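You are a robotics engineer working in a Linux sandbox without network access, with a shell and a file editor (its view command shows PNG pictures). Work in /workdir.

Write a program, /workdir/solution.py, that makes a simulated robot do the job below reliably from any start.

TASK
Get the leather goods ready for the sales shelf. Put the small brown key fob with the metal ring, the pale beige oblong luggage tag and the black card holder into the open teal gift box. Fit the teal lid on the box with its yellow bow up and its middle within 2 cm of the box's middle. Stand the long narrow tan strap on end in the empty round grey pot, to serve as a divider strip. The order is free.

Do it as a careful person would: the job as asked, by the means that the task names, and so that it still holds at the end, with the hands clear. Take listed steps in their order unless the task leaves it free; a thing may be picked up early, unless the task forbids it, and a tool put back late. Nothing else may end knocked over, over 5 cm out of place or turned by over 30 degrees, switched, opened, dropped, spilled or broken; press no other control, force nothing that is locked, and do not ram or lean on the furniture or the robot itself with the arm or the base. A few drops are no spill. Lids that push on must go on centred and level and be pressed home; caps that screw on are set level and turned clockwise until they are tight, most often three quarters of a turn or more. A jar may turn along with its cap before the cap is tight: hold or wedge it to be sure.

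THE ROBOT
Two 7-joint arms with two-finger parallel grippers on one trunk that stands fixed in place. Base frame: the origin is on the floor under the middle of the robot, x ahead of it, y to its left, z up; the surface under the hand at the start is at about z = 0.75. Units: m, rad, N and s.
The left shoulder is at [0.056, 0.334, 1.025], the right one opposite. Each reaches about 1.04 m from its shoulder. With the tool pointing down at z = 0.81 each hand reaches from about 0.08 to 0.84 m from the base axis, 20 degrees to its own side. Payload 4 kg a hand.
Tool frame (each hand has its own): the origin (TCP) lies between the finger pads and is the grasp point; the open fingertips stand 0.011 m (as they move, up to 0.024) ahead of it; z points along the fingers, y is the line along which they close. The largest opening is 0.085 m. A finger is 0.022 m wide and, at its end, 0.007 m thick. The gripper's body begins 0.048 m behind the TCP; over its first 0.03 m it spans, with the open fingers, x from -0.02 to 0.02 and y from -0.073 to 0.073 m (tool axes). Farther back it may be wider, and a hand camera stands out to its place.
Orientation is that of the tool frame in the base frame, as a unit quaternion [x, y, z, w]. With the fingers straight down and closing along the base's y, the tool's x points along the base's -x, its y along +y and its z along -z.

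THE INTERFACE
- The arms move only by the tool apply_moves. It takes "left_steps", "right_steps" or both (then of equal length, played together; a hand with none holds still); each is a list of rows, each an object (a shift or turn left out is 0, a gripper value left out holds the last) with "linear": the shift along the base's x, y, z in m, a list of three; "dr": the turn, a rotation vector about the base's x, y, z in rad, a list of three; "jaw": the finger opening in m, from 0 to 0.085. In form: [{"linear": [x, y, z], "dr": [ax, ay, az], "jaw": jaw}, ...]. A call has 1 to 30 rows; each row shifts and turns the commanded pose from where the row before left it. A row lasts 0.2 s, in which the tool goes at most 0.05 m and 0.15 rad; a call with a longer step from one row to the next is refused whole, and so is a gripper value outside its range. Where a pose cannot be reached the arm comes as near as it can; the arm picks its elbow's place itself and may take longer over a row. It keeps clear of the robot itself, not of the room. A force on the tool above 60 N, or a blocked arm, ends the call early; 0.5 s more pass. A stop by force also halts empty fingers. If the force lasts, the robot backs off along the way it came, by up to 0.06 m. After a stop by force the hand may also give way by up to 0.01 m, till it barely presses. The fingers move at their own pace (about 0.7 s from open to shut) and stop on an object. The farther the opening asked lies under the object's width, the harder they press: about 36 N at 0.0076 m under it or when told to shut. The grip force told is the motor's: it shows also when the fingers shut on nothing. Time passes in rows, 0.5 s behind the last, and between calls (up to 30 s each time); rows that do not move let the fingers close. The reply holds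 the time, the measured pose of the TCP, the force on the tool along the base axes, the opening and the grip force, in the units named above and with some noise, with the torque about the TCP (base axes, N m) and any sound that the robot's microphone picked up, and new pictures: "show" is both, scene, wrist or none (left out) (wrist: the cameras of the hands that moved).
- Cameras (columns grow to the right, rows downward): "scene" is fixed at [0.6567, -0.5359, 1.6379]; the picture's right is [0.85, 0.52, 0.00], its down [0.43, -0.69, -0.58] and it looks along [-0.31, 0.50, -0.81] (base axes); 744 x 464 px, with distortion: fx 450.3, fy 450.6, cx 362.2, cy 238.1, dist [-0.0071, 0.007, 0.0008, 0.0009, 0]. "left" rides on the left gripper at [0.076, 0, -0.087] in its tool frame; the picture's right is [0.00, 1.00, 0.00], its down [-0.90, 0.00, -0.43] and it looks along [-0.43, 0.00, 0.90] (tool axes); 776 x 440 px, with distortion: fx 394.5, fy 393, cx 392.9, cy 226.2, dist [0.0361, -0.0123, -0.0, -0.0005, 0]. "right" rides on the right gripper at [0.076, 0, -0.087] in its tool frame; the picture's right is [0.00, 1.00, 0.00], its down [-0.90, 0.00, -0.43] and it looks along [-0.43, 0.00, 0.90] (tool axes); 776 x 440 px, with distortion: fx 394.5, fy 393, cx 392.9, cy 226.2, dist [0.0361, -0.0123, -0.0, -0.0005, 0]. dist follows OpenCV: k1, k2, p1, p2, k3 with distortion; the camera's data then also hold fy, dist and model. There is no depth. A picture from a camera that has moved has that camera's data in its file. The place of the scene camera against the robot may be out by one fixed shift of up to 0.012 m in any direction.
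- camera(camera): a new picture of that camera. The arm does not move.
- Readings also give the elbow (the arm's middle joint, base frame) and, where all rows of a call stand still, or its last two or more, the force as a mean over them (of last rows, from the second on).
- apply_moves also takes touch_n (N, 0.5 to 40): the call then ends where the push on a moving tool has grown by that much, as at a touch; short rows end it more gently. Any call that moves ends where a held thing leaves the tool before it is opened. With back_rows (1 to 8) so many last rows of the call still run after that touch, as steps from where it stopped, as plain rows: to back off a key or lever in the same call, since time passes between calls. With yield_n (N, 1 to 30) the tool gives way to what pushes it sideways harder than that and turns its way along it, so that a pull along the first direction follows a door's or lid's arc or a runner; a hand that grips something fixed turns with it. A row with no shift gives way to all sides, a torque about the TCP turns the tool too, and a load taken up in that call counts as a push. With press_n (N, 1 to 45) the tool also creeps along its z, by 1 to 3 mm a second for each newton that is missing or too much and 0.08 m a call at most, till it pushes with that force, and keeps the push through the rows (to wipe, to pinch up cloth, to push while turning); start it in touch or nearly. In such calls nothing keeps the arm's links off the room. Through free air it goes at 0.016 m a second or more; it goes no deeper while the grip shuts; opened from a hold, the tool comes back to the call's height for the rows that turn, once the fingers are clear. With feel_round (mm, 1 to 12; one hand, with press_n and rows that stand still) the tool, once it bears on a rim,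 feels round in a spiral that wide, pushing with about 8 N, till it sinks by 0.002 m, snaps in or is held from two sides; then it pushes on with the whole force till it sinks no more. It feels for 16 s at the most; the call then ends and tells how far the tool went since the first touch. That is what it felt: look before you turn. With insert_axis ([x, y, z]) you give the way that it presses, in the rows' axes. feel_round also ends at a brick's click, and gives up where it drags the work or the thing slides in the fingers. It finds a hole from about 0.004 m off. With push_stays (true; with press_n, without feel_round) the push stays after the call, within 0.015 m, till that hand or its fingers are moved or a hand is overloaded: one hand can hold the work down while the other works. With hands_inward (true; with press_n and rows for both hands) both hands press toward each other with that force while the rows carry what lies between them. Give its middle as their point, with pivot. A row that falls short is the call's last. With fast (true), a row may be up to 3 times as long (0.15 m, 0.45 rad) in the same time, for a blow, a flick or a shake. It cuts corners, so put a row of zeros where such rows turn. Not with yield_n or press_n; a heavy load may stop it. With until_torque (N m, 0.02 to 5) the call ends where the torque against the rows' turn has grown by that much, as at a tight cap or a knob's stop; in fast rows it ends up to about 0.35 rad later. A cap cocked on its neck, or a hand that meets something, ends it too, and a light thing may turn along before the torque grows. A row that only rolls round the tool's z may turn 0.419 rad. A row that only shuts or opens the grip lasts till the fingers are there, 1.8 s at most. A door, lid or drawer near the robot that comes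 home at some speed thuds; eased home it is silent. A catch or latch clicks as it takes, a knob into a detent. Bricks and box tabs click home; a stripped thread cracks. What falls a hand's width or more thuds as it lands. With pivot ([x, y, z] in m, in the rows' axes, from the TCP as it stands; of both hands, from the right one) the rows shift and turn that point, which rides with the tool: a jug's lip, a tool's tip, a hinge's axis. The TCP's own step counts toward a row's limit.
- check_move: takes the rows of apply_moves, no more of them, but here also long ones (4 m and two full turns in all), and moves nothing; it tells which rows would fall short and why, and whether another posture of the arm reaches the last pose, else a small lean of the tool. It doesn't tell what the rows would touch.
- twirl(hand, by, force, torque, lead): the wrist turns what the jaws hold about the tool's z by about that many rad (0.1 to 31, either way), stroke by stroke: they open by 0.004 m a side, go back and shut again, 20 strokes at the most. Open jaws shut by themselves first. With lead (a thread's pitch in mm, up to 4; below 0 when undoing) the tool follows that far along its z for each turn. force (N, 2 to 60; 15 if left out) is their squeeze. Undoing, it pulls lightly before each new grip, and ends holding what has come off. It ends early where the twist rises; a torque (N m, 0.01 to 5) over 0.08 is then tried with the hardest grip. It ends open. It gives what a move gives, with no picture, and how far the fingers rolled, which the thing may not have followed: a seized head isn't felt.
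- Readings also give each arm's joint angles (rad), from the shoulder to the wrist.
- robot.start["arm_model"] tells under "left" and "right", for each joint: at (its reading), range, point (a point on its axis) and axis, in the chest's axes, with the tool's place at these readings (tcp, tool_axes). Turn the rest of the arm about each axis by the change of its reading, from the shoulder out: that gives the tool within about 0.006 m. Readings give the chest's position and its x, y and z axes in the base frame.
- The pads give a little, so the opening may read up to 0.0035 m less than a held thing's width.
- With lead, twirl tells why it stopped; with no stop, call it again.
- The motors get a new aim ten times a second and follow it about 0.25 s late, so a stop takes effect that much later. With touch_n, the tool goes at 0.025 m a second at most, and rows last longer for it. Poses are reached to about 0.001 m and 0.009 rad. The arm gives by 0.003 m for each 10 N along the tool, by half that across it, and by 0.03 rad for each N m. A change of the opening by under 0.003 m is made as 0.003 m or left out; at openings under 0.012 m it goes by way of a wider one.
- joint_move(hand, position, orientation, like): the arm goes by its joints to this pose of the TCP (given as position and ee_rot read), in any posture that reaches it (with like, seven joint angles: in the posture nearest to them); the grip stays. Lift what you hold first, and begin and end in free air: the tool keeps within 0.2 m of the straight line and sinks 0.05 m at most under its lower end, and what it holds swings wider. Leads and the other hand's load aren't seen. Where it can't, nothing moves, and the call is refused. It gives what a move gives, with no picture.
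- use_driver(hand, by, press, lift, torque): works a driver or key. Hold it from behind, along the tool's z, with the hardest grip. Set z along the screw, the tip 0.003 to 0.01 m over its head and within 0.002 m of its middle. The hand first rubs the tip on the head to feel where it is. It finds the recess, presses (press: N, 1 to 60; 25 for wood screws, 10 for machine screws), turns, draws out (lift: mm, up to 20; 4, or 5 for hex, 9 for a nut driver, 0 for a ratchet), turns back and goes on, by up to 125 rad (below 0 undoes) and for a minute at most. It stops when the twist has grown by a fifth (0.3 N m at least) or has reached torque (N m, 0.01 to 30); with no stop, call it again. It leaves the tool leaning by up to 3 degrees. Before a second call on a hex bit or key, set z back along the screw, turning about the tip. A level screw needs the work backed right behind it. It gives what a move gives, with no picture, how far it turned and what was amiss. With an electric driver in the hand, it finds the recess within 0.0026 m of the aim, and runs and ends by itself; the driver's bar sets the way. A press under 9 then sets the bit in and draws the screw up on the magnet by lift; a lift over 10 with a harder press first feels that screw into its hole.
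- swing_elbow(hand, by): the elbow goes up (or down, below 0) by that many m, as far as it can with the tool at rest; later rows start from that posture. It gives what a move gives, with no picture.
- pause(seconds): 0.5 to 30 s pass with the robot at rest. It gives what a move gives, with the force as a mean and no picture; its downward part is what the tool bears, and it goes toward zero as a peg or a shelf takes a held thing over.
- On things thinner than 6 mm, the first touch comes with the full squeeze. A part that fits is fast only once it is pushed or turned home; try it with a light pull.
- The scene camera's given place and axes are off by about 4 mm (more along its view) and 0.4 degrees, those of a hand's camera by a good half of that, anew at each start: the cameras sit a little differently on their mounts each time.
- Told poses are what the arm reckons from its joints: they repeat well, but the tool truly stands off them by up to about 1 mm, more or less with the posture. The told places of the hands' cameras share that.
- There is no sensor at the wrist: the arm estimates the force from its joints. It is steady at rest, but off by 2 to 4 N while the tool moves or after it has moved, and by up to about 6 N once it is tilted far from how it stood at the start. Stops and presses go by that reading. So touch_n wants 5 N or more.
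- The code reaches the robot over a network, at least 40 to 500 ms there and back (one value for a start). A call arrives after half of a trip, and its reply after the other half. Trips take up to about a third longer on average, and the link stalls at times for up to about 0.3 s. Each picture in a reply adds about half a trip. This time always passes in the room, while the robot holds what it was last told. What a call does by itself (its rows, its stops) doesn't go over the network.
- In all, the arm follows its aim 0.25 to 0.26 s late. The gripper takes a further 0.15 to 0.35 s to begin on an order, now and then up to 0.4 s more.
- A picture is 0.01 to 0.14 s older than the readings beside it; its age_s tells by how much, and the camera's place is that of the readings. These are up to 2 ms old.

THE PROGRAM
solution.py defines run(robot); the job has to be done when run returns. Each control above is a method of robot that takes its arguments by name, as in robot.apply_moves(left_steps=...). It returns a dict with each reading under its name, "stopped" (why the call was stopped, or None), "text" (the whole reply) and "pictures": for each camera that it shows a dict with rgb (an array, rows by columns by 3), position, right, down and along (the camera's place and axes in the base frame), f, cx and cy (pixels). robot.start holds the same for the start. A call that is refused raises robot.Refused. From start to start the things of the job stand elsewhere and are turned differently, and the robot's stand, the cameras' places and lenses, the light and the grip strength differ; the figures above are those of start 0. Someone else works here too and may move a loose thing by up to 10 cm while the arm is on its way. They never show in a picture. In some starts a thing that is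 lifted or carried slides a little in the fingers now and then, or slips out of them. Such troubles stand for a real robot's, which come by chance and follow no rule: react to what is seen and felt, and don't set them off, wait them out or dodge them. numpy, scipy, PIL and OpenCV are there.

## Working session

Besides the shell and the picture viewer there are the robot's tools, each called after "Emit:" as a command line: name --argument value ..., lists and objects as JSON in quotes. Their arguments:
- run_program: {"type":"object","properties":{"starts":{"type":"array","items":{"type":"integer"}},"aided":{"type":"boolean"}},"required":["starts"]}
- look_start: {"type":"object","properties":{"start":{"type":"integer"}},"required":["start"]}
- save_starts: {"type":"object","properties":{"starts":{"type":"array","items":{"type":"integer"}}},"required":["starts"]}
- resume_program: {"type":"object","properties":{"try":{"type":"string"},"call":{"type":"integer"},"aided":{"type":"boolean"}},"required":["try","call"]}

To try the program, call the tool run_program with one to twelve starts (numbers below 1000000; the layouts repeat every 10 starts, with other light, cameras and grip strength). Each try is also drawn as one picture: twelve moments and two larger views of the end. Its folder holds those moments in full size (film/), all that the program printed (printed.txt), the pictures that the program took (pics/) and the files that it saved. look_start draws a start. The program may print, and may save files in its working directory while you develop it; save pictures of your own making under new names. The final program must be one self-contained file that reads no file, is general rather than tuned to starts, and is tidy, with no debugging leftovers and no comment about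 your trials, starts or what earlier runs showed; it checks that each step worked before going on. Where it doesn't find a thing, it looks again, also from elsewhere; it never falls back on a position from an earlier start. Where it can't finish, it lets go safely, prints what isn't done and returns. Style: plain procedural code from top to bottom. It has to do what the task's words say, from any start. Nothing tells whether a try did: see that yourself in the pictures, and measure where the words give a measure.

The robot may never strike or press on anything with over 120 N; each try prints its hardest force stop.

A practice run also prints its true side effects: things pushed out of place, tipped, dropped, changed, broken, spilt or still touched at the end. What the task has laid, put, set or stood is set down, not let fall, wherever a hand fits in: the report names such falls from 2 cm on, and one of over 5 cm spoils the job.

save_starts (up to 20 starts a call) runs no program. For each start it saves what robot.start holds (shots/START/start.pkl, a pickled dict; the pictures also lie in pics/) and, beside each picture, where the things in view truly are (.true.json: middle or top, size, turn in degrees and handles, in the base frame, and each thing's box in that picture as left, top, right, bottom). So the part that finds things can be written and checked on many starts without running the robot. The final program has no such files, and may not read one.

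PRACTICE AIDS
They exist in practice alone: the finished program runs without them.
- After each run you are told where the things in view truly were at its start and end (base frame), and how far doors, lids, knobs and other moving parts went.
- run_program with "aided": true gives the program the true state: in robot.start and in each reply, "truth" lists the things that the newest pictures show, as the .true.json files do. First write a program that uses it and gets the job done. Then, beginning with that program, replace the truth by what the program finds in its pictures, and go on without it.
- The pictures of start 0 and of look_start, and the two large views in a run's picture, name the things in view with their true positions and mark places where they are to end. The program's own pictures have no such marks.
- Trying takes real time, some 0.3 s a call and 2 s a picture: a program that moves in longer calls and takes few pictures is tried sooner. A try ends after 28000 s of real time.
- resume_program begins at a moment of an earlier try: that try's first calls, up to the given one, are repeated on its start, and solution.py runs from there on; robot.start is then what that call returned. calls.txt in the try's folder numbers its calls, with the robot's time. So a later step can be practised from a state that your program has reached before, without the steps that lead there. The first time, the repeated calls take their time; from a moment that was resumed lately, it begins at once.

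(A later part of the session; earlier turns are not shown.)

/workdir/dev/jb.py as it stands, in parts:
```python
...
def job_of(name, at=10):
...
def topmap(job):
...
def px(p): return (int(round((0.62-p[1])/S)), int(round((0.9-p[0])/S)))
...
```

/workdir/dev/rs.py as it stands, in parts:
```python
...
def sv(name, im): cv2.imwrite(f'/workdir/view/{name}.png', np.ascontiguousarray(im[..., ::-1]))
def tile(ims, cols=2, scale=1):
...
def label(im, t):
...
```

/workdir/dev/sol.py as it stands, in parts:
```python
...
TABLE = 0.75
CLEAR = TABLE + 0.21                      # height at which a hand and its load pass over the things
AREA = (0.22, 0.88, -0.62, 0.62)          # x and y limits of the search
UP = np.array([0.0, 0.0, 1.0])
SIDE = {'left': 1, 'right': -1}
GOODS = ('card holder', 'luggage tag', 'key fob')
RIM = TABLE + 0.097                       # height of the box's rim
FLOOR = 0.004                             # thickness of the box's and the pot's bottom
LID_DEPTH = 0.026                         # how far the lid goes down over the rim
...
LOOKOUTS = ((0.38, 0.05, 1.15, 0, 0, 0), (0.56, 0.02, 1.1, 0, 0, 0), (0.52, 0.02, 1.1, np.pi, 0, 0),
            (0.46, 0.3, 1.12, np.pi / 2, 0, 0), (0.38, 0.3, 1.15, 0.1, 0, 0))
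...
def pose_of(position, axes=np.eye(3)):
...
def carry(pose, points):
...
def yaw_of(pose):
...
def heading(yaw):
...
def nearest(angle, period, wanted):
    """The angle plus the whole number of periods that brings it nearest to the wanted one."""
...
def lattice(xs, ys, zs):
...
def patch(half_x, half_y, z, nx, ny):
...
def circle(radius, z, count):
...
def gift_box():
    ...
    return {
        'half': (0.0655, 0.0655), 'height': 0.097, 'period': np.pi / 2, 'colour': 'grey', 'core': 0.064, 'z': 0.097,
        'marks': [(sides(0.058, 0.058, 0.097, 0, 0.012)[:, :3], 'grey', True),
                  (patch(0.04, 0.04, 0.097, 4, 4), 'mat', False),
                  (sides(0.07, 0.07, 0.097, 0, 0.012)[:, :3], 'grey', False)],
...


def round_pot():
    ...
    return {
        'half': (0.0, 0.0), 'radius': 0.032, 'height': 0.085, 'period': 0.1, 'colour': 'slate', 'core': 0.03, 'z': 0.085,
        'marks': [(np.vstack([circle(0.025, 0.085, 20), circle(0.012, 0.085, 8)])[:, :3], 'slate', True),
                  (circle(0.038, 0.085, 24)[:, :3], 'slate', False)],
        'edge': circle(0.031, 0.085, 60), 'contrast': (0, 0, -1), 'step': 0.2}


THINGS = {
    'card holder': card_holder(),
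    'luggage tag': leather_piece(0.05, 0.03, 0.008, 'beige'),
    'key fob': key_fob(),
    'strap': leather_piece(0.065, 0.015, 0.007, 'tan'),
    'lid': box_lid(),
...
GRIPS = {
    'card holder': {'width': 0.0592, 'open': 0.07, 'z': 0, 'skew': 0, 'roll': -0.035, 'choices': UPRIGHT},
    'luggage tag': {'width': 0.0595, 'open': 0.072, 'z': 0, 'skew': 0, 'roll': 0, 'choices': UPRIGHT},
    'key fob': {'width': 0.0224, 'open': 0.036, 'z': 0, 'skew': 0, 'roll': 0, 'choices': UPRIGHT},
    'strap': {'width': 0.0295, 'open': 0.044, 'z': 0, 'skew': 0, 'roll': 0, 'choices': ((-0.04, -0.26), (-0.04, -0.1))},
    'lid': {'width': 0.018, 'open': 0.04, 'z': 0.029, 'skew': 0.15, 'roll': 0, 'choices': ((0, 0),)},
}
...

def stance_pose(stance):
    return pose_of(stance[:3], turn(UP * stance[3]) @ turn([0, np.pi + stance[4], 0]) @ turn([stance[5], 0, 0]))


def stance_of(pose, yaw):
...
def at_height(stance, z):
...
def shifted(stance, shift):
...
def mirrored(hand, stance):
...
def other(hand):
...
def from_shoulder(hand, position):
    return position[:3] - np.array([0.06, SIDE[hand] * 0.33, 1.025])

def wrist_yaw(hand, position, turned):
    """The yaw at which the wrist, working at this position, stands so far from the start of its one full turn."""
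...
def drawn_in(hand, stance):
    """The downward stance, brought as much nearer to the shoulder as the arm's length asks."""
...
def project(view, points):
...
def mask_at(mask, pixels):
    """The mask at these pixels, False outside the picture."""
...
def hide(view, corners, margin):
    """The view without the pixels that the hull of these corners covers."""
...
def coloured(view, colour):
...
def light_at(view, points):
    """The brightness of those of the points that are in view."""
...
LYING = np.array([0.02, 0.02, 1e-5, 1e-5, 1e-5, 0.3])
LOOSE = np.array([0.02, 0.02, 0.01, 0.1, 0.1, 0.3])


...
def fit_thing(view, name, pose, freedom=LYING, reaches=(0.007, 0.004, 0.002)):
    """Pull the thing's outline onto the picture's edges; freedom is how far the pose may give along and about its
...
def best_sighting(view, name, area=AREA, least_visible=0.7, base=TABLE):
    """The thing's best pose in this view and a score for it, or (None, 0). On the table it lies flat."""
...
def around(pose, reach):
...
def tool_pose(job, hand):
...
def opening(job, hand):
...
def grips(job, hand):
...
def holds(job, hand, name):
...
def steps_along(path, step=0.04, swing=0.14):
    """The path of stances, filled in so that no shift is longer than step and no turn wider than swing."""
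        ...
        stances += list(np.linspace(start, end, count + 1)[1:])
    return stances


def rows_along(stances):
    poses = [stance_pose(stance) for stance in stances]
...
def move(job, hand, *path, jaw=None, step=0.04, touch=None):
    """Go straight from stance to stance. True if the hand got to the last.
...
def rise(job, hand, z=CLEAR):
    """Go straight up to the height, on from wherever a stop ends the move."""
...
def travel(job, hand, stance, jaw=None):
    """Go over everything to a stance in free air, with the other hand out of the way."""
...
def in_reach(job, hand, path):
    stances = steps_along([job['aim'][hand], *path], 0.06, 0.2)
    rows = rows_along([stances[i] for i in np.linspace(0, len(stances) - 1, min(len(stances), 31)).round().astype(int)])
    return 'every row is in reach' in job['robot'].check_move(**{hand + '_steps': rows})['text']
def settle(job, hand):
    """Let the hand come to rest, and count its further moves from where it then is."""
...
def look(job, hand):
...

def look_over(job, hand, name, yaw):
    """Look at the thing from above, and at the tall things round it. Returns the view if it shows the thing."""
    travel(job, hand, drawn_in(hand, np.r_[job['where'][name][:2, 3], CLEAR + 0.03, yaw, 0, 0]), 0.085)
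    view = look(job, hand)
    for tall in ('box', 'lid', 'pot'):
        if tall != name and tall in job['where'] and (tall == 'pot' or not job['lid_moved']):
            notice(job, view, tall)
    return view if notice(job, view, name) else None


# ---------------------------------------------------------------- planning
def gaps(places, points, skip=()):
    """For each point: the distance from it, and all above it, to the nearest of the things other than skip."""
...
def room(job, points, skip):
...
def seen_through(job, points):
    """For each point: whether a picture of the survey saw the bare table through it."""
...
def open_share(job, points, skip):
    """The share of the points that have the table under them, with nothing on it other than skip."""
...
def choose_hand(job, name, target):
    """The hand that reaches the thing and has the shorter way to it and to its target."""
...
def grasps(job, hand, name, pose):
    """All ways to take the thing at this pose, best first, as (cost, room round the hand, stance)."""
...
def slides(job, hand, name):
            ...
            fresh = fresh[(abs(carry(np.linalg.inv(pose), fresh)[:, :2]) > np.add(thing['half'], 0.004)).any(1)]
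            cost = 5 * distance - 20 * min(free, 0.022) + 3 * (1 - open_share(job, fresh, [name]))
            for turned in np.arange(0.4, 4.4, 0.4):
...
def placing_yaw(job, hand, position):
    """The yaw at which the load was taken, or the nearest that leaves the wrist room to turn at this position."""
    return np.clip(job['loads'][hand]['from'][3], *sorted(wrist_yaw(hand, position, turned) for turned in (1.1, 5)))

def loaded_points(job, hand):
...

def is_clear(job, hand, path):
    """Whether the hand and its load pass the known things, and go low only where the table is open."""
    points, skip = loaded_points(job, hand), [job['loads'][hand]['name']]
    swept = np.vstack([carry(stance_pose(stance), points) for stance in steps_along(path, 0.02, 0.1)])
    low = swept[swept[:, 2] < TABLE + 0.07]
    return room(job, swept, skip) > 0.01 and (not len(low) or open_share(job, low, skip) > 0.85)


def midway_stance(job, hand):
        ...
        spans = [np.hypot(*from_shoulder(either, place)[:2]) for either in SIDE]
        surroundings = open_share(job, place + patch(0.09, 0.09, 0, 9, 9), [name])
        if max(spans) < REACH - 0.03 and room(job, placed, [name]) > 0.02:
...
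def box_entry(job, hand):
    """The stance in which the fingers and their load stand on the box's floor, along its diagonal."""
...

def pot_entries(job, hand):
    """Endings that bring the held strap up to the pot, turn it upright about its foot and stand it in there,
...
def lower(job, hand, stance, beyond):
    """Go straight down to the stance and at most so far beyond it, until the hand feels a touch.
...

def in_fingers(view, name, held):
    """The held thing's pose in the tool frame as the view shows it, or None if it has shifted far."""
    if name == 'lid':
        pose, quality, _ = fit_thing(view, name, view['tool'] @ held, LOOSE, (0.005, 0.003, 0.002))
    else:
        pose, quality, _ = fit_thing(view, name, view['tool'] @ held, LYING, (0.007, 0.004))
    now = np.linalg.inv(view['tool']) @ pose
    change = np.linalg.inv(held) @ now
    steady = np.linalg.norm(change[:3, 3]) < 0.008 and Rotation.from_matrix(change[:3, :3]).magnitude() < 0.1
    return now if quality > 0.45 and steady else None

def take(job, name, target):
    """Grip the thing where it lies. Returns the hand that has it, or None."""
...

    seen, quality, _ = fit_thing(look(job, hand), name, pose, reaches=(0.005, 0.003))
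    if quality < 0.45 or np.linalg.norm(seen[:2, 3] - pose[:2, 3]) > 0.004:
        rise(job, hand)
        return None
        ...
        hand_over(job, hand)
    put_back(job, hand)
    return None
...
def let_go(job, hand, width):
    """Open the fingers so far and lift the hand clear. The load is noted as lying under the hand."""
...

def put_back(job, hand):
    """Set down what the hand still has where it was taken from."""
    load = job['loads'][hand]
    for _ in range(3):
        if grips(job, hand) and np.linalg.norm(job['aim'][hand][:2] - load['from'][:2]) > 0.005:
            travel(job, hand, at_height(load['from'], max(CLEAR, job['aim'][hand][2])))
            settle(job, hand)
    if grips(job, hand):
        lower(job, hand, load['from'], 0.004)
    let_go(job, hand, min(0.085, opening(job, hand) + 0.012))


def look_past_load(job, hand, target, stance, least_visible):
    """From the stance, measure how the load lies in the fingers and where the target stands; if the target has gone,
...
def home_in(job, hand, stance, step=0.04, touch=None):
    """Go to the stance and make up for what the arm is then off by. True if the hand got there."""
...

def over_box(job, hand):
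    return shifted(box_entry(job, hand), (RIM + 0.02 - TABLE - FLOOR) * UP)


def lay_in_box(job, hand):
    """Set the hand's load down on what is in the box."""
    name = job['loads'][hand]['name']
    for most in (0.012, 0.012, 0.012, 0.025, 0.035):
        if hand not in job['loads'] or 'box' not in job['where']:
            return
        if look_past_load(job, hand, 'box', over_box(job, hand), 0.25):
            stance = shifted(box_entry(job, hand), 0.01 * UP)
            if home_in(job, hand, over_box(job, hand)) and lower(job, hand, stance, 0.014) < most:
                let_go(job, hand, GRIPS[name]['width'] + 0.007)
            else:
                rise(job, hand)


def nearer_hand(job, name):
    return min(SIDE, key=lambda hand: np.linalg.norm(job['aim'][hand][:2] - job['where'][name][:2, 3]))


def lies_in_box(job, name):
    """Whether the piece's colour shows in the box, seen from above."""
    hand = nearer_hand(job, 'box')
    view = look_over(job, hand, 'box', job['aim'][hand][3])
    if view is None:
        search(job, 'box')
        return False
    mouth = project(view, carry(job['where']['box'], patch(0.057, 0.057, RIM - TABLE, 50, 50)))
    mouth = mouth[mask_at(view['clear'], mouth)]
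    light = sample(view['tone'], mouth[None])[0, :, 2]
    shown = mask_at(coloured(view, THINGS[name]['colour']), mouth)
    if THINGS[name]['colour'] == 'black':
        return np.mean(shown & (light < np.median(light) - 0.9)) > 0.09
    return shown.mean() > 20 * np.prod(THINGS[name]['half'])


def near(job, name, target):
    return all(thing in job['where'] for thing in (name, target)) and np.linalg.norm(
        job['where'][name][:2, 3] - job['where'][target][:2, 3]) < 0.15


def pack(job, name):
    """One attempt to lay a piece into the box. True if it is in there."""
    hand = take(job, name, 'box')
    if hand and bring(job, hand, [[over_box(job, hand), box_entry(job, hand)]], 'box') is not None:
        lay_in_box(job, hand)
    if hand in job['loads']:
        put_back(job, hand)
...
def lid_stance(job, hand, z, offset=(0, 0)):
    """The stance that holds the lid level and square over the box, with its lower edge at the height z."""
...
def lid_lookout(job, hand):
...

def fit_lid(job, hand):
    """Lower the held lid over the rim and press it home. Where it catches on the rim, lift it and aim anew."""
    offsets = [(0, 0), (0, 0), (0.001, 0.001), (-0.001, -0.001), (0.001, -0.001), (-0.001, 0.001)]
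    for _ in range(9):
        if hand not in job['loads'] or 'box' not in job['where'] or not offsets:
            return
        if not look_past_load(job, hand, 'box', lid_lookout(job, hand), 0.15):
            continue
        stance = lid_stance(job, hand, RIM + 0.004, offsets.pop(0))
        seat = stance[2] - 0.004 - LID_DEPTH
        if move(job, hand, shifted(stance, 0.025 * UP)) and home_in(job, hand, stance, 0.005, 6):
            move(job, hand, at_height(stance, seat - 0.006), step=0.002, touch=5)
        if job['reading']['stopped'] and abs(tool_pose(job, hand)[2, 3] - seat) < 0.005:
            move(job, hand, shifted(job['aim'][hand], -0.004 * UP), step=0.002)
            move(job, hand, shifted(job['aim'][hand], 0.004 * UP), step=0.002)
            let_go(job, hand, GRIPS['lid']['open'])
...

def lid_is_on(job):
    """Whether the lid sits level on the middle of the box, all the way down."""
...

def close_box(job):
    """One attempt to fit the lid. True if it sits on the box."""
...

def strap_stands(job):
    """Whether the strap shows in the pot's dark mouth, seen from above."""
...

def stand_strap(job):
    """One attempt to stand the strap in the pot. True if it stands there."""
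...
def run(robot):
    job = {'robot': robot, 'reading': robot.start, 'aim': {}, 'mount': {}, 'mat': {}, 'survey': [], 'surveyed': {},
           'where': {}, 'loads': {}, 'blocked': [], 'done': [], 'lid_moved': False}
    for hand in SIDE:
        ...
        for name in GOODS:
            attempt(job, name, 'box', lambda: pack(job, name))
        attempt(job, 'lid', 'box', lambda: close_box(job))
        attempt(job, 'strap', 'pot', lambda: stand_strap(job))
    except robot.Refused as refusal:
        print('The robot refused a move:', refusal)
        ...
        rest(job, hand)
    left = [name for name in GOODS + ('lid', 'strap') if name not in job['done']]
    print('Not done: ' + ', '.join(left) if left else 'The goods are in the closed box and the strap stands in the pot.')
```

View /workdir/view/s.png

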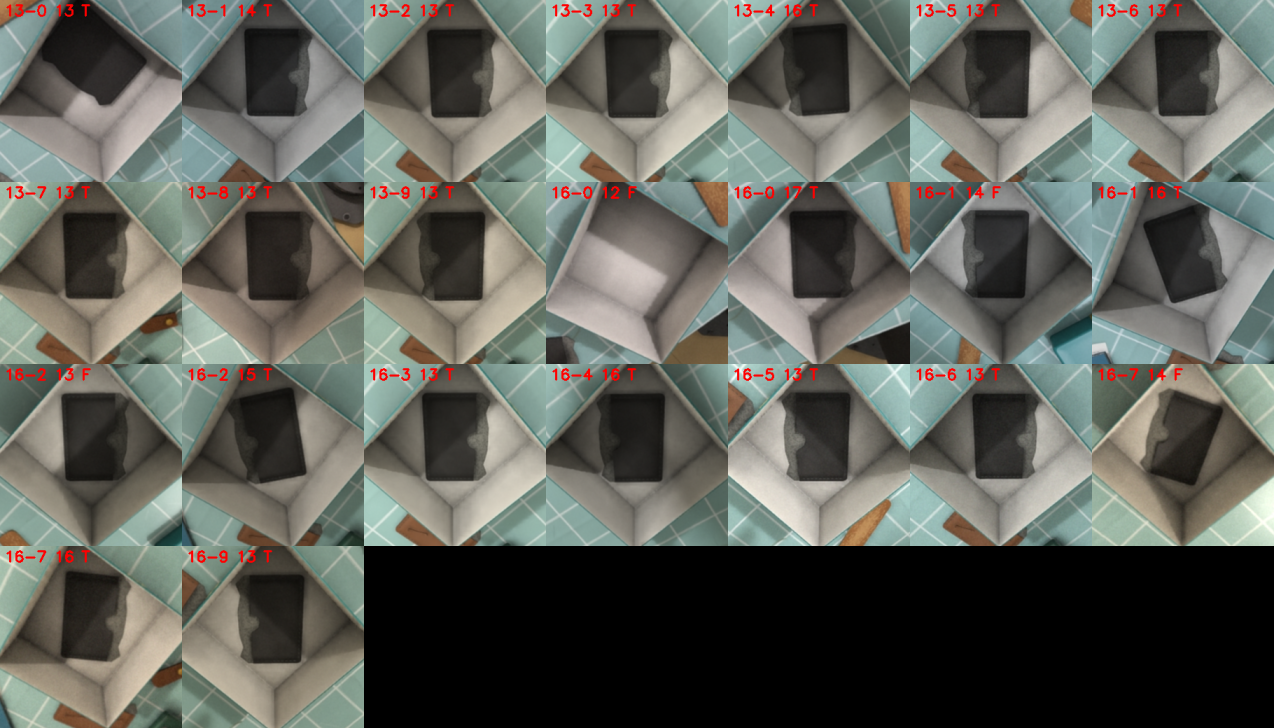

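```bash
cd /workdir/dev; cp sol.py sol_v3.py; cat > ed1.py <<'EOF'
import re
s=open('sol.py').read()
def rep(a,b,n=1):
    global s
    assert s.count(a)==n,(a,s.count(a)); s=s.replace(a,b)
def fn(name,new):
    global s
    m=re.search(r'^def %s\(.*?(?=^\n\n(?:def |# ---|[A-Z_]+ = )|\Z)'%name,s,re.S|re.M); assert m,name
    s=s[:m.start()]+(new.strip('\n')+'\n' if new else '')+s[m.end()+(0 if new else 2):]
def done(): open('sol.py','w').write(s)
EOF
cat > e_a.py <<'EOF'
from ed1 import *
rep("GOODS = ('card holder', 'luggage tag', 'key fob')\n","GOODS = ('card holder', 'luggage tag', 'key fob')\nTALL = ('box', 'lid', 'pot')\n")
rep("""'core': 0.064, 'z': 0.097,
""","""'core': 0.064, 'z': 0.097,
        'body': lattice([-0.0655, 0.0655], [-0.0655, 0.0655], [0, 0.097]),
""")
rep("""'core': 0.03, 'z': 0.085,
""","""'core': 0.03, 'z': 0.085,
        'body': np.vstack([circle(0.032, 0, 12), circle(0.032, 0.085, 12)])[:, :3],
""")
rep("'skew': 0.15,","'skew': 0.13,")
fn('stance_pose','''
def stance_pose(stance):
    return pose_of(stance[:3], Rotation.from_euler('ZYX', stance[3:] + np.pi * np.array([0, 1, 0])).as_matrix())
''')
rep("return position[:3] - np.array([0.06, SIDE[hand] * 0.33, 1.025])","return position[..., :3] - np.array([0.06, SIDE[hand] * 0.33, 1.025])")
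rep("""LOOSE = np.array([0.02, 0.02, 0.01, 0.1, 0.1, 0.3])
""","""GRIPPED = np.array([0.02, 0.02, 0.01, 1e-5, 0.1, 0.3])
LOOSE = np.array([0.02, 0.02, 0.01, 0.1, 0.1, 0.3])
""")
rep("""    return stances


def rows_along""",'''    return np.array(stances)


def swept(path, points):
    """Where the points of the tool frame are at each small step of the path."""
    stances = steps_along(path, 0.02, 0.1)
    axes = Rotation.from_euler('ZYX', stances[:, 3:] + [0, np.pi, 0]).as_matrix()
    return np.asarray(points) @ axes.transpose(0, 2, 1) + stances[:, None, :3]


def rows_along''')
rep("rows_along([stances[i] for i in np.linspace(0, len(stances) - 1, min(len(stances), 31)).round().astype(int)])","rows_along(stances[np.linspace(0, len(stances) - 1, min(len(stances), 31)).round().astype(int)])")
fn('notice','''
def past_tall_things(job, view, name):
    """The view without what the box, the lid and the pot cover, if the thing is a flat piece."""
    for tall in TALL:
        if name not in TALL and tall in job['where']:
            view = hide(view, carry(job['where'][tall], THINGS[tall]['body']), 2)
    return view


def near(job, name, target):
    return all(thing in job['where'] for thing in (name, target)) and np.linalg.norm(
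        job['where'][name][:2, 3] - job['where'][target][:2, 3]) < 0.15


def notice(job, view, name, least_visible=0.7):
    """Note where the view shows the thing, if it does: near its last place if that is known, else anywhere.
    The lid may also lie on the box."""
    area = around(job['where'][name], 0.14) if name in job['where'] else AREA
    sightings = [best_sighting(past_tall_things(job, view, name), name, area, least_visible)]
    if name == 'lid' and job['lid_moved'] and 'box' in job['where']:
        sightings.append(best_sighting(view, name, around(job['where']['box'], 0.14), least_visible, RIM - LID_DEPTH / 2))
    pose, _ = max(sightings, key=lambda sighting: sighting[1])
    if pose is not None:
        job['where'][name] = pose
    return pose is not None
''')
fn('search','''
def look_down(job, hand, position, yaw):
    travel(job, hand, drawn_in(hand, np.r_[position[:2], CLEAR + 0.03, yaw, 0, 0]), 0.085)
    return look(job, hand)


def nearer_hand(position):
    return 'left' if position[1] > 0 else 'right'


def search(job, name):
    """Look for the thing from all sides of its last place, then over the whole table."""
    hand = 'left'
    if name in job['where']:
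        last = job['where'][name][:3, 3]
        hand = nearer_hand(last)
        for turned in (0.6, 2.2, 3.8, 5.4):
            if notice(job, look_down(job, hand, last, wrist_yaw(hand, last, turned)), name):
                return True
        del job['where'][name]
    for hand in (hand, other(hand)):
        for stance in LOOKOUTS:
            travel(job, hand, mirrored(hand, stance), 0.085)
            if notice(job, look(job, hand), name):
                return True
    return False
''')
fn('look_over','''
def look_over(job, hand, name, yaw):
    """Look at the thing from above, and at the tall things round it. Returns the view if it shows the thing."""
    view = look_down(job, hand, job['where'][name][:3, 3], yaw)
    for tall in TALL:
        covered = job['lid_moved'] and tall != 'pot' and near(job, 'lid', 'box')
        if tall != name and tall in job['where'] and not covered:
            notice(job, view, tall)
    return view if notice(job, view, name) else None
''')
rep("for turned in (1.1, 5)))","for turned in (1.7, 4.5)))")
fn('routes','''
def hazard(job, hand, path):
    """A cost for carrying the load along the path. Every step counts: the more, the higher it is and the less open
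    the table on which the load would land if it slipped."""
    load = job['loads'][hand]
    places = swept(path, load['held'][None, :3, 3])
    heights = places[..., 2:] - TABLE
    ring = np.vstack([circle(0.5, 0, 6), circle(1, 0, 12)])[:, :3]
    ground = (places - heights * UP + ring * (THINGS[load['name']]['half'][0] + 0.2 * heights)).reshape(-1, 3)
    tall = np.mean(gaps(job['where'], ground, [*GOODS, 'strap', load['name']]) < 0.005)
    return len(places) * (1.01 + 0.2 * heights.mean() + 2 * tall - open_share(job, ground, [load['name']]))


def within_stretch(hand, path, shortest=0.27, longest=0.73):
    stretch = np.linalg.norm(from_shoulder(hand, swept(path, [-0.31 * UP])), axis=-1)
    return shortest < stretch.min() and stretch.max() < longest


def routes(job, hand, ending):
    """Paths that lift the load and carry it level to the stances of the ending, best first, as (cost, path)."""
    start, found = job['aim'][hand], []
    first = at_height(start, ending[0][2])
    way = ending[0] - first
    aside = heading(np.arctan2(way[1], way[0]) + np.pi / 2)
    cost = hazard(job, hand, [start, first]) + hazard(job, hand, ending[:-1])
    for share in (0.1, 0.3, 0.5, 0.7, 0.9):
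        for offset in np.arange(-0.24, 0.25, 0.03):
            leg = [first, shifted(first + share * way, aside * offset), ending[0]]
            if abs(offset) < 0.02 + np.linalg.norm(way[:2]) and within_stretch(hand, leg):
                found.append((cost + hazard(job, hand, leg), leg[:2] + ending))
    return sorted(found, key=lambda route: route[0])
''')
fn('is_clear','''
def is_clear(job, hand, path):
    """Whether the hand and its load pass the known things, and go low only where the table is open."""
    points, skip = swept(path, loaded_points(job, hand)).reshape(-1, 3), [job['loads'][hand]['name']]
    low = points[points[:, 2] < TABLE + 0.07]
    return room(job, points, skip) > 0.01 and (not len(low) or open_share(job, low, skip) > 0.9)
''')
fn('pot_entries','''
def over_box(job, hand):
    return shifted(box_entry(job, hand), (RIM + 0.02 - TABLE - FLOOR) * UP)


def box_entries(job, hand):
    """Endings that bring the load broadside over the middle of a wall, and turn it only over the box's mouth."""
    entry, above, found = box_entry(job, hand), over_box(job, hand), []
    outside = 0.085 + THINGS[job['loads'][hand]['name']]['half'][1]
    for way in yaw_of(job['where']['box']) + np.arange(4) * np.pi / 2:
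        square = np.r_[above[:3], nearest(way + np.pi / 2, np.pi, entry[3]), 0, 0]
        found.append([shifted(square, heading(way) * outside), square, above, entry])
    return found


def pot_entries(job, hand):
    """Endings that bring the held strap to a spot near the pot, turn it upright about its foot and stand it in
    there, leaning a little away from the hand."""
    pot, points, found = job['where']['pot'][:3, 3], loaded_points(job, hand), []
    foot, head = sorted(carry(job['loads'][hand]['held'], [[-0.065, 0, 0.0015], [0.065, 0, 0.0015]]), key=lambda end: end[0])
    level, upright = job['aim'][hand][4], np.pi / 2 - 0.12 - np.arctan2(foot[2] - head[2], head[0] - foot[0])
    inward = -heading(wrist_yaw(hand, pot, 0))
    for yaw in wrist_yaw(hand, pot, np.arange(1.0, 5.4, 0.3)):
        for spot in (-0.053 * heading(yaw), 0.12 * inward, 0.22 * inward):
            for height in (0.035, 0.14):
                ending = []
                for away, z, share in ((1, height, 0), (1, max(height, 0.06), 0.25), (1, max(height, 0.1), 0.5),
                                       (0.55, 0.105, 0.75), (0, 0.1, 1), (0, FLOOR + 0.001, 1)):
                    place = pot - 0.007 * heading(yaw) + away * spot + UP * z
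                    stance = np.r_[place, yaw, level + share * (upright - level), 0]
                    ending.append(shifted(stance, -stance_pose(stance)[:3, :3] @ foot))
                free = room(job, carry(stance_pose(ending[-1]), points), ['strap', 'pot'])
                if free > 0.012 and within_stretch(hand, ending[-2:], 0.32, 0.68) and within_stretch(hand, ending):
                    found.append(ending)
    return found
''')
rep('''def over_box(job, hand):
    return shifted(box_entry(job, hand), (RIM + 0.02 - TABLE - FLOOR) * UP)


def lay_in_box''','def lay_in_box')
fn('in_fingers','''
def in_fingers(view, name, held):
    """The held thing's pose in the tool frame as the view shows it, or None if it has shifted far."""
    pose, quality, _ = fit_thing(view, name, view['tool'] @ held, GRIPPED if name == 'lid' else LYING,
                                 (0.009, 0.005, 0.003, 0.002) if name == 'lid' else (0.007, 0.004))
    now = np.linalg.inv(view['tool']) @ pose
    change = np.linalg.inv(held) @ now
    steady = np.linalg.norm(change[:3, 3]) < 0.014 and Rotation.from_matrix(change[:3, :3]).magnitude() < 0.1
    return now if quality > 0.5 and steady else None
''')
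rep('''    seen, quality, _ = fit_thing(look(job, hand), name, pose, reaches=(0.005, 0.003))
    if quality < 0.45 or np.linalg.norm(seen[:2, 3] - pose[:2, 3]) > 0.004:
''','''    seen, quality, visible = fit_thing(past_tall_things(job, look(job, hand), name), name, pose, reaches=(0.005, 0.003))
    if visible < 0.4:
        seen = pose
    elif quality < 0.45 or np.linalg.norm(seen[:2, 3] - pose[:2, 3]) > 0.004:
''')
fn('bring','''
def bring(job, hand, endings):
    """Carry the load in one go, by the best route that is clear and in reach, to the last stance but one of an ending.
    Returns that ending's last stance if the hand got there."""
    start = job['aim'][hand]
    choices = [routes(job, hand, ending) for ending in endings if is_clear(job, hand, ending[:-1])]
    for choice in sorted(filter(None, choices), key=lambda choice: choice[0][0]):
        path = next((path for _, path in choice[:12] if is_clear(job, hand, path[:3])), None)
        if path is not None and in_reach(job, hand, path):
            lift = shifted(start, 0.007 * UP), shifted(start, 0.02 * UP)
            return path[-1] if move(job, hand, *lift, *path[:-1]) else None
    job['blocked'].append(start)
    return None
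''')
fn('put_back','''
def put_back(job, hand):
    """Set down what the hand still has where it was taken from."""
    load, height = job['loads'][hand], max(CLEAR, job['aim'][hand][2])
    for stance in (job['aim'][hand], load['from'], load['from']):
        if grips(job, hand) and np.linalg.norm(job['aim'][hand][:2] - load['from'][:2]) > 0.005:
            move(job, hand, at_height(stance, height))
            settle(job, hand)
    if grips(job, hand):
        lower(job, hand, load['from'], 0.004)
    let_go(job, hand, min(0.085, opening(job, hand) + 0.012))
''')
fn('look_past_load','''
def look_past_load(job, hand, stance):
    """From the stance, measure how the load lies in the fingers and where the box stands. The load is put back if
    the box has gone, or if it is the lid and hangs askew. True if all is as expected."""
    load, before = job['loads'][hand], job['where']['box']
    if np.linalg.norm(job['aim'][hand] - stance) > 0.003:
        rise(job, hand, stance[2])
        move(job, hand, stance)
    view = look(job, hand)
    held = in_fingers(view, load['name'], load['held'])
    if not holds(job, hand, load['name']) or (held is None and load['name'] == 'lid'):
        put_back(job, hand)
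        return False
    if held is not None:
        load['held'] = held
    view = hide(view, carry(view['tool'] @ load['held'], THINGS[load['name']]['body']), 3)
    pose, quality, visible = fit_thing(view, 'box', before)
    if quality > 0.35 and visible > 0.15:
        job['where']['box'] = pose
    elif not notice(job, view, 'box', 0.4):
        put_back(job, hand)
        search(job, 'box')
        return False
    return np.linalg.norm(job['where']['box'][:3, 3] - before[:3, 3]) < 0.01
''')
fn('lay_in_box','''
def lay_in_box(job, hand):
    """Set the hand's load down on what is in the box."""
    name = job['loads'][hand]['name']
    for most in (0.012, 0.012, 0.012, 0.025, 0.04, 0.05):
        if hand in job['loads'] and look_past_load(job, hand, over_box(job, hand)):
            stance = shifted(box_entry(job, hand), 0.01 * UP)
            if home_in(job, hand, over_box(job, hand)) and lower(job, hand, stance, 0.014) < most:
                let_go(job, hand, GRIPS[name]['width'] + 0.007)
''')
rep('''def nearer_hand(job, name):
    return min(SIDE, key=lambda hand: np.linalg.norm(job['aim'][hand][:2] - job['where'][name][:2, 3]))
''','''def hand_at(job, name):
    return min(SIDE, key=lambda hand: np.linalg.norm(job['aim'][hand][:2] - job['where'][name][:2, 3]))
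''')
rep("nearer_hand(job, ","hand_at(job, ",3)
fn('lies_in_box','''
def lies_in_box(job, name):
    """Whether the piece's colour shows in the box, seen from above."""
    hand = hand_at(job, 'box')
    view = look_over(job, hand, 'box', job['aim'][hand][3])
    if view is None and search(job, 'box'):
        view = look_over(job, hand, 'box', job['aim'][hand][3])
    if view is None:
        return False
    if THINGS[name]['colour'] == 'black':
        return np.mean(light_at(view, carry(job['where']['box'], patch(0.058, 0.058, FLOOR, 40, 40))) < -1.15) > 0.15
    mouth = project(view, carry(job['where']['box'], patch(0.057, 0.057, RIM - TABLE, 50, 50)))
    return mask_at(coloured(view, THINGS[name]['colour']), mouth).mean() > 14 * np.prod(THINGS[name]['half'])
''')
rep('''def near(job, name, target):
    return all(thing in job['where'] for thing in (name, target)) and np.linalg.norm(
        job['where'][name][:2, 3] - job['where'][target][:2, 3]) < 0.15


def pack''','def pack')
fn('pack','''
def pack(job, name):
    hand = take(job, name, 'box')
    if hand and bring(job, hand, box_entries(job, hand)) is not None:
        lay_in_box(job, hand)
''')
fn('fit_lid','''
def fit_lid(job, hand):
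    """Lower the held lid over the rim and press it home. Where it catches on the rim, lift it and aim anew."""
    for offset in ((0, 0), (0, 0), (0, 0), (0.001, 0.001), (-0.001, -0.001), (0.001, -0.001), (-0.001, 0.001)):
        if hand not in job['loads'] or not look_past_load(job, hand, lid_lookout(job, hand)):
            continue
        stance = lid_stance(job, hand, RIM + 0.004, offset)
        seat = stance[2] - 0.004 - LID_DEPTH
        if move(job, hand, shifted(stance, 0.025 * UP)) and home_in(job, hand, stance, 0.005, 6):
            move(job, hand, at_height(stance, seat - 0.006), step=0.002, touch=5)
        if tool_pose(job, hand)[2, 3] < seat + LID_DEPTH / 2:
            move(job, hand, shifted(job['aim'][hand], -0.004 * UP), step=0.002)
            move(job, hand, shifted(job['aim'][hand], 0.004 * UP), step=0.002)
            let_go(job, hand, GRIPS['lid']['open'])
''')
fn('lid_is_on','''
def lid_is_on(job, name):
    """Whether the lid sits level on the box, all the way down."""
    hand = hand_at(job, 'box')
    if name not in job['where'] or (look_over(job, hand, name, job['aim'][hand][3]) is None and not search(job, name)):
        return False
    lid = job['where'][name]
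    return abs(lid[2, 3] - RIM + LID_DEPTH) < 0.005 and lid[2, 2] > np.cos(0.06)
''')
fn('close_box','''
def close_box(job, name):
    hand = take(job, name, 'box')
    if hand:
        job['lid_moved'] = True
        if bring(job, hand, [[lid_lookout(job, hand), lid_stance(job, hand, RIM - LID_DEPTH)]]) is not None:
            fit_lid(job, hand)
''')
fn('strap_stands','''
def strap_stands(job, name):
    """Whether the strap shows in the pot's dark mouth, seen from above."""
    pot, hand = job['where']['pot'], hand_at(job, 'pot')
    mouth = patch(0.03, 0.03, THINGS['pot']['height'], 31, 31)
    mouth = carry(pot, mouth[np.hypot(*mouth[:, :2].T) < 0.029])
    for yaw in wrist_yaw(hand, pot[:3, 3], np.array([2.6, 1.6, 0.6])):
        view = look_down(job, hand, pot[:3, 3] - 0.05 * heading(yaw), yaw)
        shown = mask_at(coloured(view, 'shaded tan'), project(view, mouth)).mean()
        if shown > 0.03 and np.mean(light_at(view, mouth) < -1.3) > 0.15:
            return True
    return False
''')
fn('stand_strap','''
def stand_strap(job, name):
    hand = choose_hand(job, 'pot', name)
    if look_over(job, hand, 'pot', wrist_yaw(hand, job['where']['pot'][:3, 3], 1.2)) is None and not search(job, 'pot'):
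        return
    hand = take(job, name, 'pot')
    stance = bring(job, hand, pot_entries(job, hand)) if hand else None
    if stance is not None:
        set_in_pot(job, hand, stance)
''')
fn('attempt','''
def achieve(job, name, target, step, check):
    """Repeat a step until the check shows the thing at its target, as long as both can be found. True if it is there."""
    for _ in range(14):
        if not all(thing in job['where'] or search(job, thing) for thing in (target, name)):
            break
        step(job, name)
        for hand in list(job['loads']):
            put_back(job, hand)
        if near(job, name, target) and check(job, name):
            return True
        if name not in job['where']:
            break
    return target in job['where'] and check(job, name)
''')
rep("""'blocked': [], 'done': [], 'lid_moved': False}""","""'blocked': [], 'lid_moved': False}
    left = [*GOODS, 'lid', 'strap']""")
rep("""            attempt(job, name, 'box', lambda: pack(job, name))
        attempt(job, 'lid', 'box', lambda: close_box(job))
        attempt(job, 'strap', 'pot', lambda: stand_strap(job))
""","""            if achieve(job, name, 'box', pack, lies_in_box):
                left.remove(name)
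        if achieve(job, 'lid', 'box', close_box, lid_is_on):
            left.remove('lid')
        if achieve(job, 'strap', 'pot', stand_strap, strap_stands):
            left.remove('strap')
""")
rep("""    left = [name for name in GOODS + ('lid', 'strap') if name not in job['done']]
""","")
done()
EOF
python e_a.py && python -c "import sol" && python -m pyflakes sol.py; grep -n "def take" -A45 sol.py | head -60
```

```text
988:def take(job, name, target):
989-    """Grip the thing where it lies. Returns the hand that has it, or None."""
990-    grip, before, hand = GRIPS[name], job['where'][name], choose_hand(job, name, target)
991-    rest(job, other(hand))
992-    rest(job, hand)
993-    stance = choose_grasp(job, hand, name)
994-    if look_over(job, hand, name, wrist_yaw(hand, before[:3, 3], 1) if stance is None else stance[3]) is None:
995-        search(job, name)
996-        return None
997-    pose = job['where'][name]
998-    if np.linalg.norm(pose[:3, 3] - before[:3, 3]) > 0.03:
999-        return None
1000-    stance = choose_grasp(job, hand, name)
1001-    if stance is None:
1002-        make_room(job, hand, name)
1003-        return None
1004-    above = at_height(stance, max(CLEAR - 0.03, stance[2] + 0.05))
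1005-    if not move(job, hand, above, jaw=grip['open']) or lower(job, hand, stance, 0.006) > 0.009:
1006-        job['blocked'].append(stance)
1007-        rise(job, hand)
1008-        return None
1009-
1010-    seen, quality, visible = fit_thing(past_tall_things(job, look(job, hand), name), name, pose, reaches=(0.005, 0.003))
1011-    if visible < 0.4:
1012-        seen = pose
1013-    elif quality < 0.45 or np.linalg.norm(seen[:2, 3] - pose[:2, 3]) > 0.004:
1014-        rise(job, hand)
1015-        return None
1016-    advance = (fingertip(grip['width']) - fingertip(grip['open'])) * np.cos(stance[4])
1017-    move(job, hand, shifted(job['aim'][hand], UP * (advance + (0.001 if grip['z'] else -0.0005))))
1018-    set_jaw(job, hand, 0.0)
1019-    held = np.linalg.inv(tool_pose(job, hand)) @ seen
1020-    held[1, 3] = 0
1021-    job['loads'][hand] = {'name': name, 'from': job['aim'][hand], 'held': held}
1022-    if holds(job, hand, name) and not span(job, hand, target) > REACH > span(job, other(hand), target):
1023-        return hand
1024-    if holds(job, hand, name):
1025-        hand_over(job, hand)
1026-    put_back(job, hand)
1027-    return None
1028-
1029-
1030-def bring(job, hand, endings):
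1031-    """Carry the load in one go, by the best route that is clear and in reach, to the last stance but one of an ending.
1032-    Returns that ending's last stance if the hand got there."""
1033-    start = job['aim'][hand]
python3.13: No module named pyflakes
```

```bash
cd /workdir/dev; python - <<'EOF'
from ed1 import *
rep("if tool_pose(job, hand)[2, 3] < seat + LID_DEPTH / 2:","if job['reading']['stopped'] and tool_pose(job, hand)[2, 3] < seat + LID_DEPTH / 2:")
done()
EOF
cat > t9.py <<'EOF'
from jb import *
import time
ims=[]
for k in range(10):
    r,job=job_of(f'016_start{k}'); im=topmap(job); out=[]
    for name,target,col in (('card holder','box',(0,0,0)),('luggage tag','box',(255,255,0)),('key fob','box',(120,60,0)),('lid','box',(0,255,255)),('strap','pot',(0,0,255))):
        hand=choose_hand(job,name,target); g=grasps(job,hand,name,job['where'][name])[0][2]
        job['aim'][hand]=g; job['loads']={hand:{'name':name,'from':g,'held':np.linalg.inv(stance_pose(g))@job['where'][name]}}
        t=time.time()
        E=box_entries(job,hand) if name in GOODS else pot_entries(job,hand) if name=='strap' else [[lid_lookout(job,hand),lid_stance(job,hand,RIM-LID_DEPTH)]]
        ch=sorted(filter(None,[routes(job,hand,e) for e in E if is_clear(job,hand,e[:-1])]),key=lambda c:c[0][0]); best=None
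        for c in ch:
            best=next((p for p in c[:12] if is_clear(job,hand,p[1][:3])),None)
            if best: break
        if best:
            P=swept(best[1][:-1],job['loads'][hand]['held'][None,:3,3])[:,0]
            cv2.polylines(im,[np.array([px(p) for p in P])],False,col,2)
        out.append('%s %s E%d/%d c%.1f h%.2f %.1fs'%(name.split()[-1],hand[0],len(E),len(ch),best[0] if best else -1,best[1][0][2]-.75 if best else 0,time.time()-t))
        if name=='lid': job['where']['lid']=pose_of(UP*.071)@job['where']['box']
        else: job['where'].pop(name)
    print(k,' | '.join(out)); ims.append(label(im,k))
sv('s',tile(ims,3))
EOF
python t9.py
```

```text
0 holder l E4/4 c28.4 h0.13 0.4s | tag l E4/4 c35.9 h0.13 0.4s | fob l E4/4 c38.4 h0.14 0.3s | lid r E1/1 c10.4 h0.24 0.1s | strap r E54/46 c11.6 h0.16 5.5s
1 holder l E4/4 c33.0 h0.13 0.5s | tag r E4/4 c39.1 h0.13 0.4s | fob l E4/4 c38.5 h0.14 0.4s | lid r E1/1 c10.3 h0.24 0.1s | strap r E36/34 c4.1 h0.06 4.1s
2 holder l E4/4 c32.0 h0.13 0.4s | tag l E4/4 c32.9 h0.13 0.4s | fob l E4/4 c33.0 h0.14 0.5s | lid r E1/1 c7.5 h0.24 0.1s | strap r E41/34 c6.9 h0.16 4.6s
3 holder l E4/4 c32.5 h0.13 0.4s | tag r E4/2 c36.2 h0.13 0.3s | fob l E4/4 c32.4 h0.14 0.5s | lid l E1/1 c10.5 h0.24 0.1s | strap r E30/25 c5.0 h0.16 3.2s
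4 holder l E4/4 c27.5 h0.13 0.4s | tag r E4/4 c31.6 h0.13 0.3s | fob l E4/4 c38.5 h0.14 0.4s | lid r E1/1 c10.7 h0.24 0.1s | strap r E14/11 c10.4 h0.16 0.9s
5 holder l E4/4 c32.8 h0.13 0.4s | tag r E4/2 c37.9 h0.14 0.3s | fob l E4/4 c31.8 h0.14 0.4s | lid r E1/1 c9.2 h0.24 0.1s | strap r E53/51 c4.1 h0.06 5.9s
6 holder l E4/4 c32.0 h0.13 0.4s | tag r E4/2 c34.3 h0.13 0.3s | fob l E4/4 c31.8 h0.14 0.5s | lid r E1/1 c9.3 h0.24 0.1s | strap r E27/26 c2.5 h0.06 2.6s
7 holder l E4/4 c32.3 h0.13 0.5s | tag r E4/2 c32.9 h0.13 0.3s | fob l E4/4 c35.3 h0.15 0.3s | lid r E1/1 c8.2 h0.24 0.1s | strap r E36/28 c3.5 h0.06 2.5s
8 holder l E4/4 c28.0 h0.13 0.5s | tag r E4/4 c26.3 h0.13 0.5s | fob l E4/4 c38.8 h0.14 0.4s | lid r E1/1 c8.6 h0.24 0.1s | strap r E47/44 c2.4 h0.06 3.9s
9 holder l E4/4 c32.6 h0.13 0.4s | tag r E4/2 c38.4 h0.13 0.3s | fob l E4/4 c32.9 h0.14 0.4s | lid l E1/1 c12.6 h0.24 0.1s | strap r E53/49 c2.8 h0.06 6.1s
```

View /workdir/view/s.png

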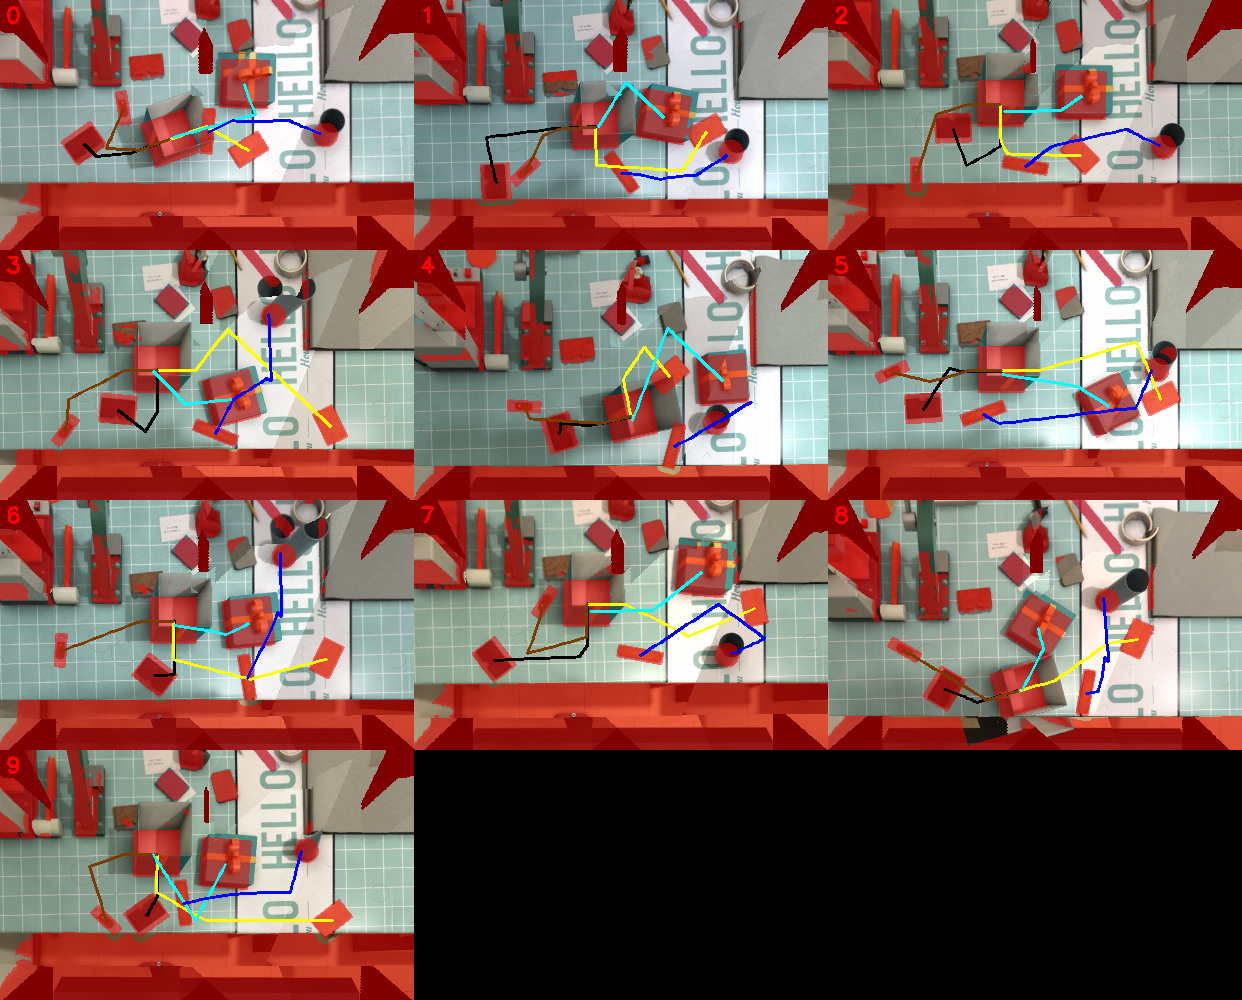

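```bash
cd /workdir/dev; python - <<'EOF'
from ed1 import *
fn('open_share','''
def is_open(job, points, skip):
    """For each point: whether it has the table under it, with nothing on it other than skip."""
    ground = points * [1, 1, 0] + UP * TABLE
    table = seen_through(job, ground) | (gaps(job['surveyed'], ground) < 0.02)
    return table & (gaps(job['where'], ground, skip) > 0.005)
''')
rep("3 * (1 - open_share(job, fresh, [name]))","3 * (1 - is_open(job, fresh, [name]).mean())")
rep("open_share(job, low, skip) > 0.9","is_open(job, low, skip).mean() > 0.9")
rep("open_share(job, place + patch(0.09, 0.09, 0, 9, 9), [name])","is_open(job, place + patch(0.09, 0.09, 0, 9, 9), [name]).mean()")
fn('hazard','''
def hazard(job, hand, path):
    """A cost for carrying the load along the path. Every step counts: the more, the higher it is and the less open
    the table on which the load would land if it slipped."""
    name, held = job['loads'][hand]['name'], job['loads'][hand]['held']
    places = swept(path, held[None, :3, 3])
    lengths, heights = np.linalg.norm(np.diff(places, axis=0), axis=2) + 0.001, places[1:, :, 2] - TABLE
    ring = np.vstack([circle(0.5, 0, 6), circle(1, 0, 12)])[:, :3] * (THINGS[name]['half'][0] + 0.2 * heights[..., None])
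    ground = (places[1:] + ring - heights[..., None] * UP).reshape(-1, 3)
    taken = ~is_open(job, ground, [name]) + 2 * (gaps(job['where'], ground, [*GOODS, 'strap', name]) < 0.005)
    return np.sum(lengths * (0.02 + 0.6 * heights + taken.reshape(len(lengths), -1).mean(1, keepdims=True)))
''')
done()
EOF
sed -i 's/c%.1f h/c%.3f h/' t9.py; python t9.py
```

```text
Traceback (most recent call last):
  File "/workdir/dev/t9.py", line 11, in <module>
    ch=sorted(filter(None,[routes(job,hand,e) for e in E if is_clear(job,hand,e[:-1])]),key=lambda c:c[0][0]); best=None
                           ~~~~~~^^^^^^^^^^^^
  File "/workdir/dev/sol.py", line 872, in routes
    cost = hazard(job, hand, [start, first]) + hazard(job, hand, ending[:-1])
                                               ~~~~~~^^^^^^^^^^^^^^^^^^^^^^^^
  File "/workdir/dev/sol.py", line 858, in hazard
    return np.sum(lengths * (0.02 + 0.6 * heights + taken.reshape(len(lengths), -1).mean(1, keepdims=True)))
                                                    ~~~~~~~~~~~~~^^^^^^^^^^^^^^^^^^
ValueError: cannot reshape array of size 0 into shape (0,newaxis)
```

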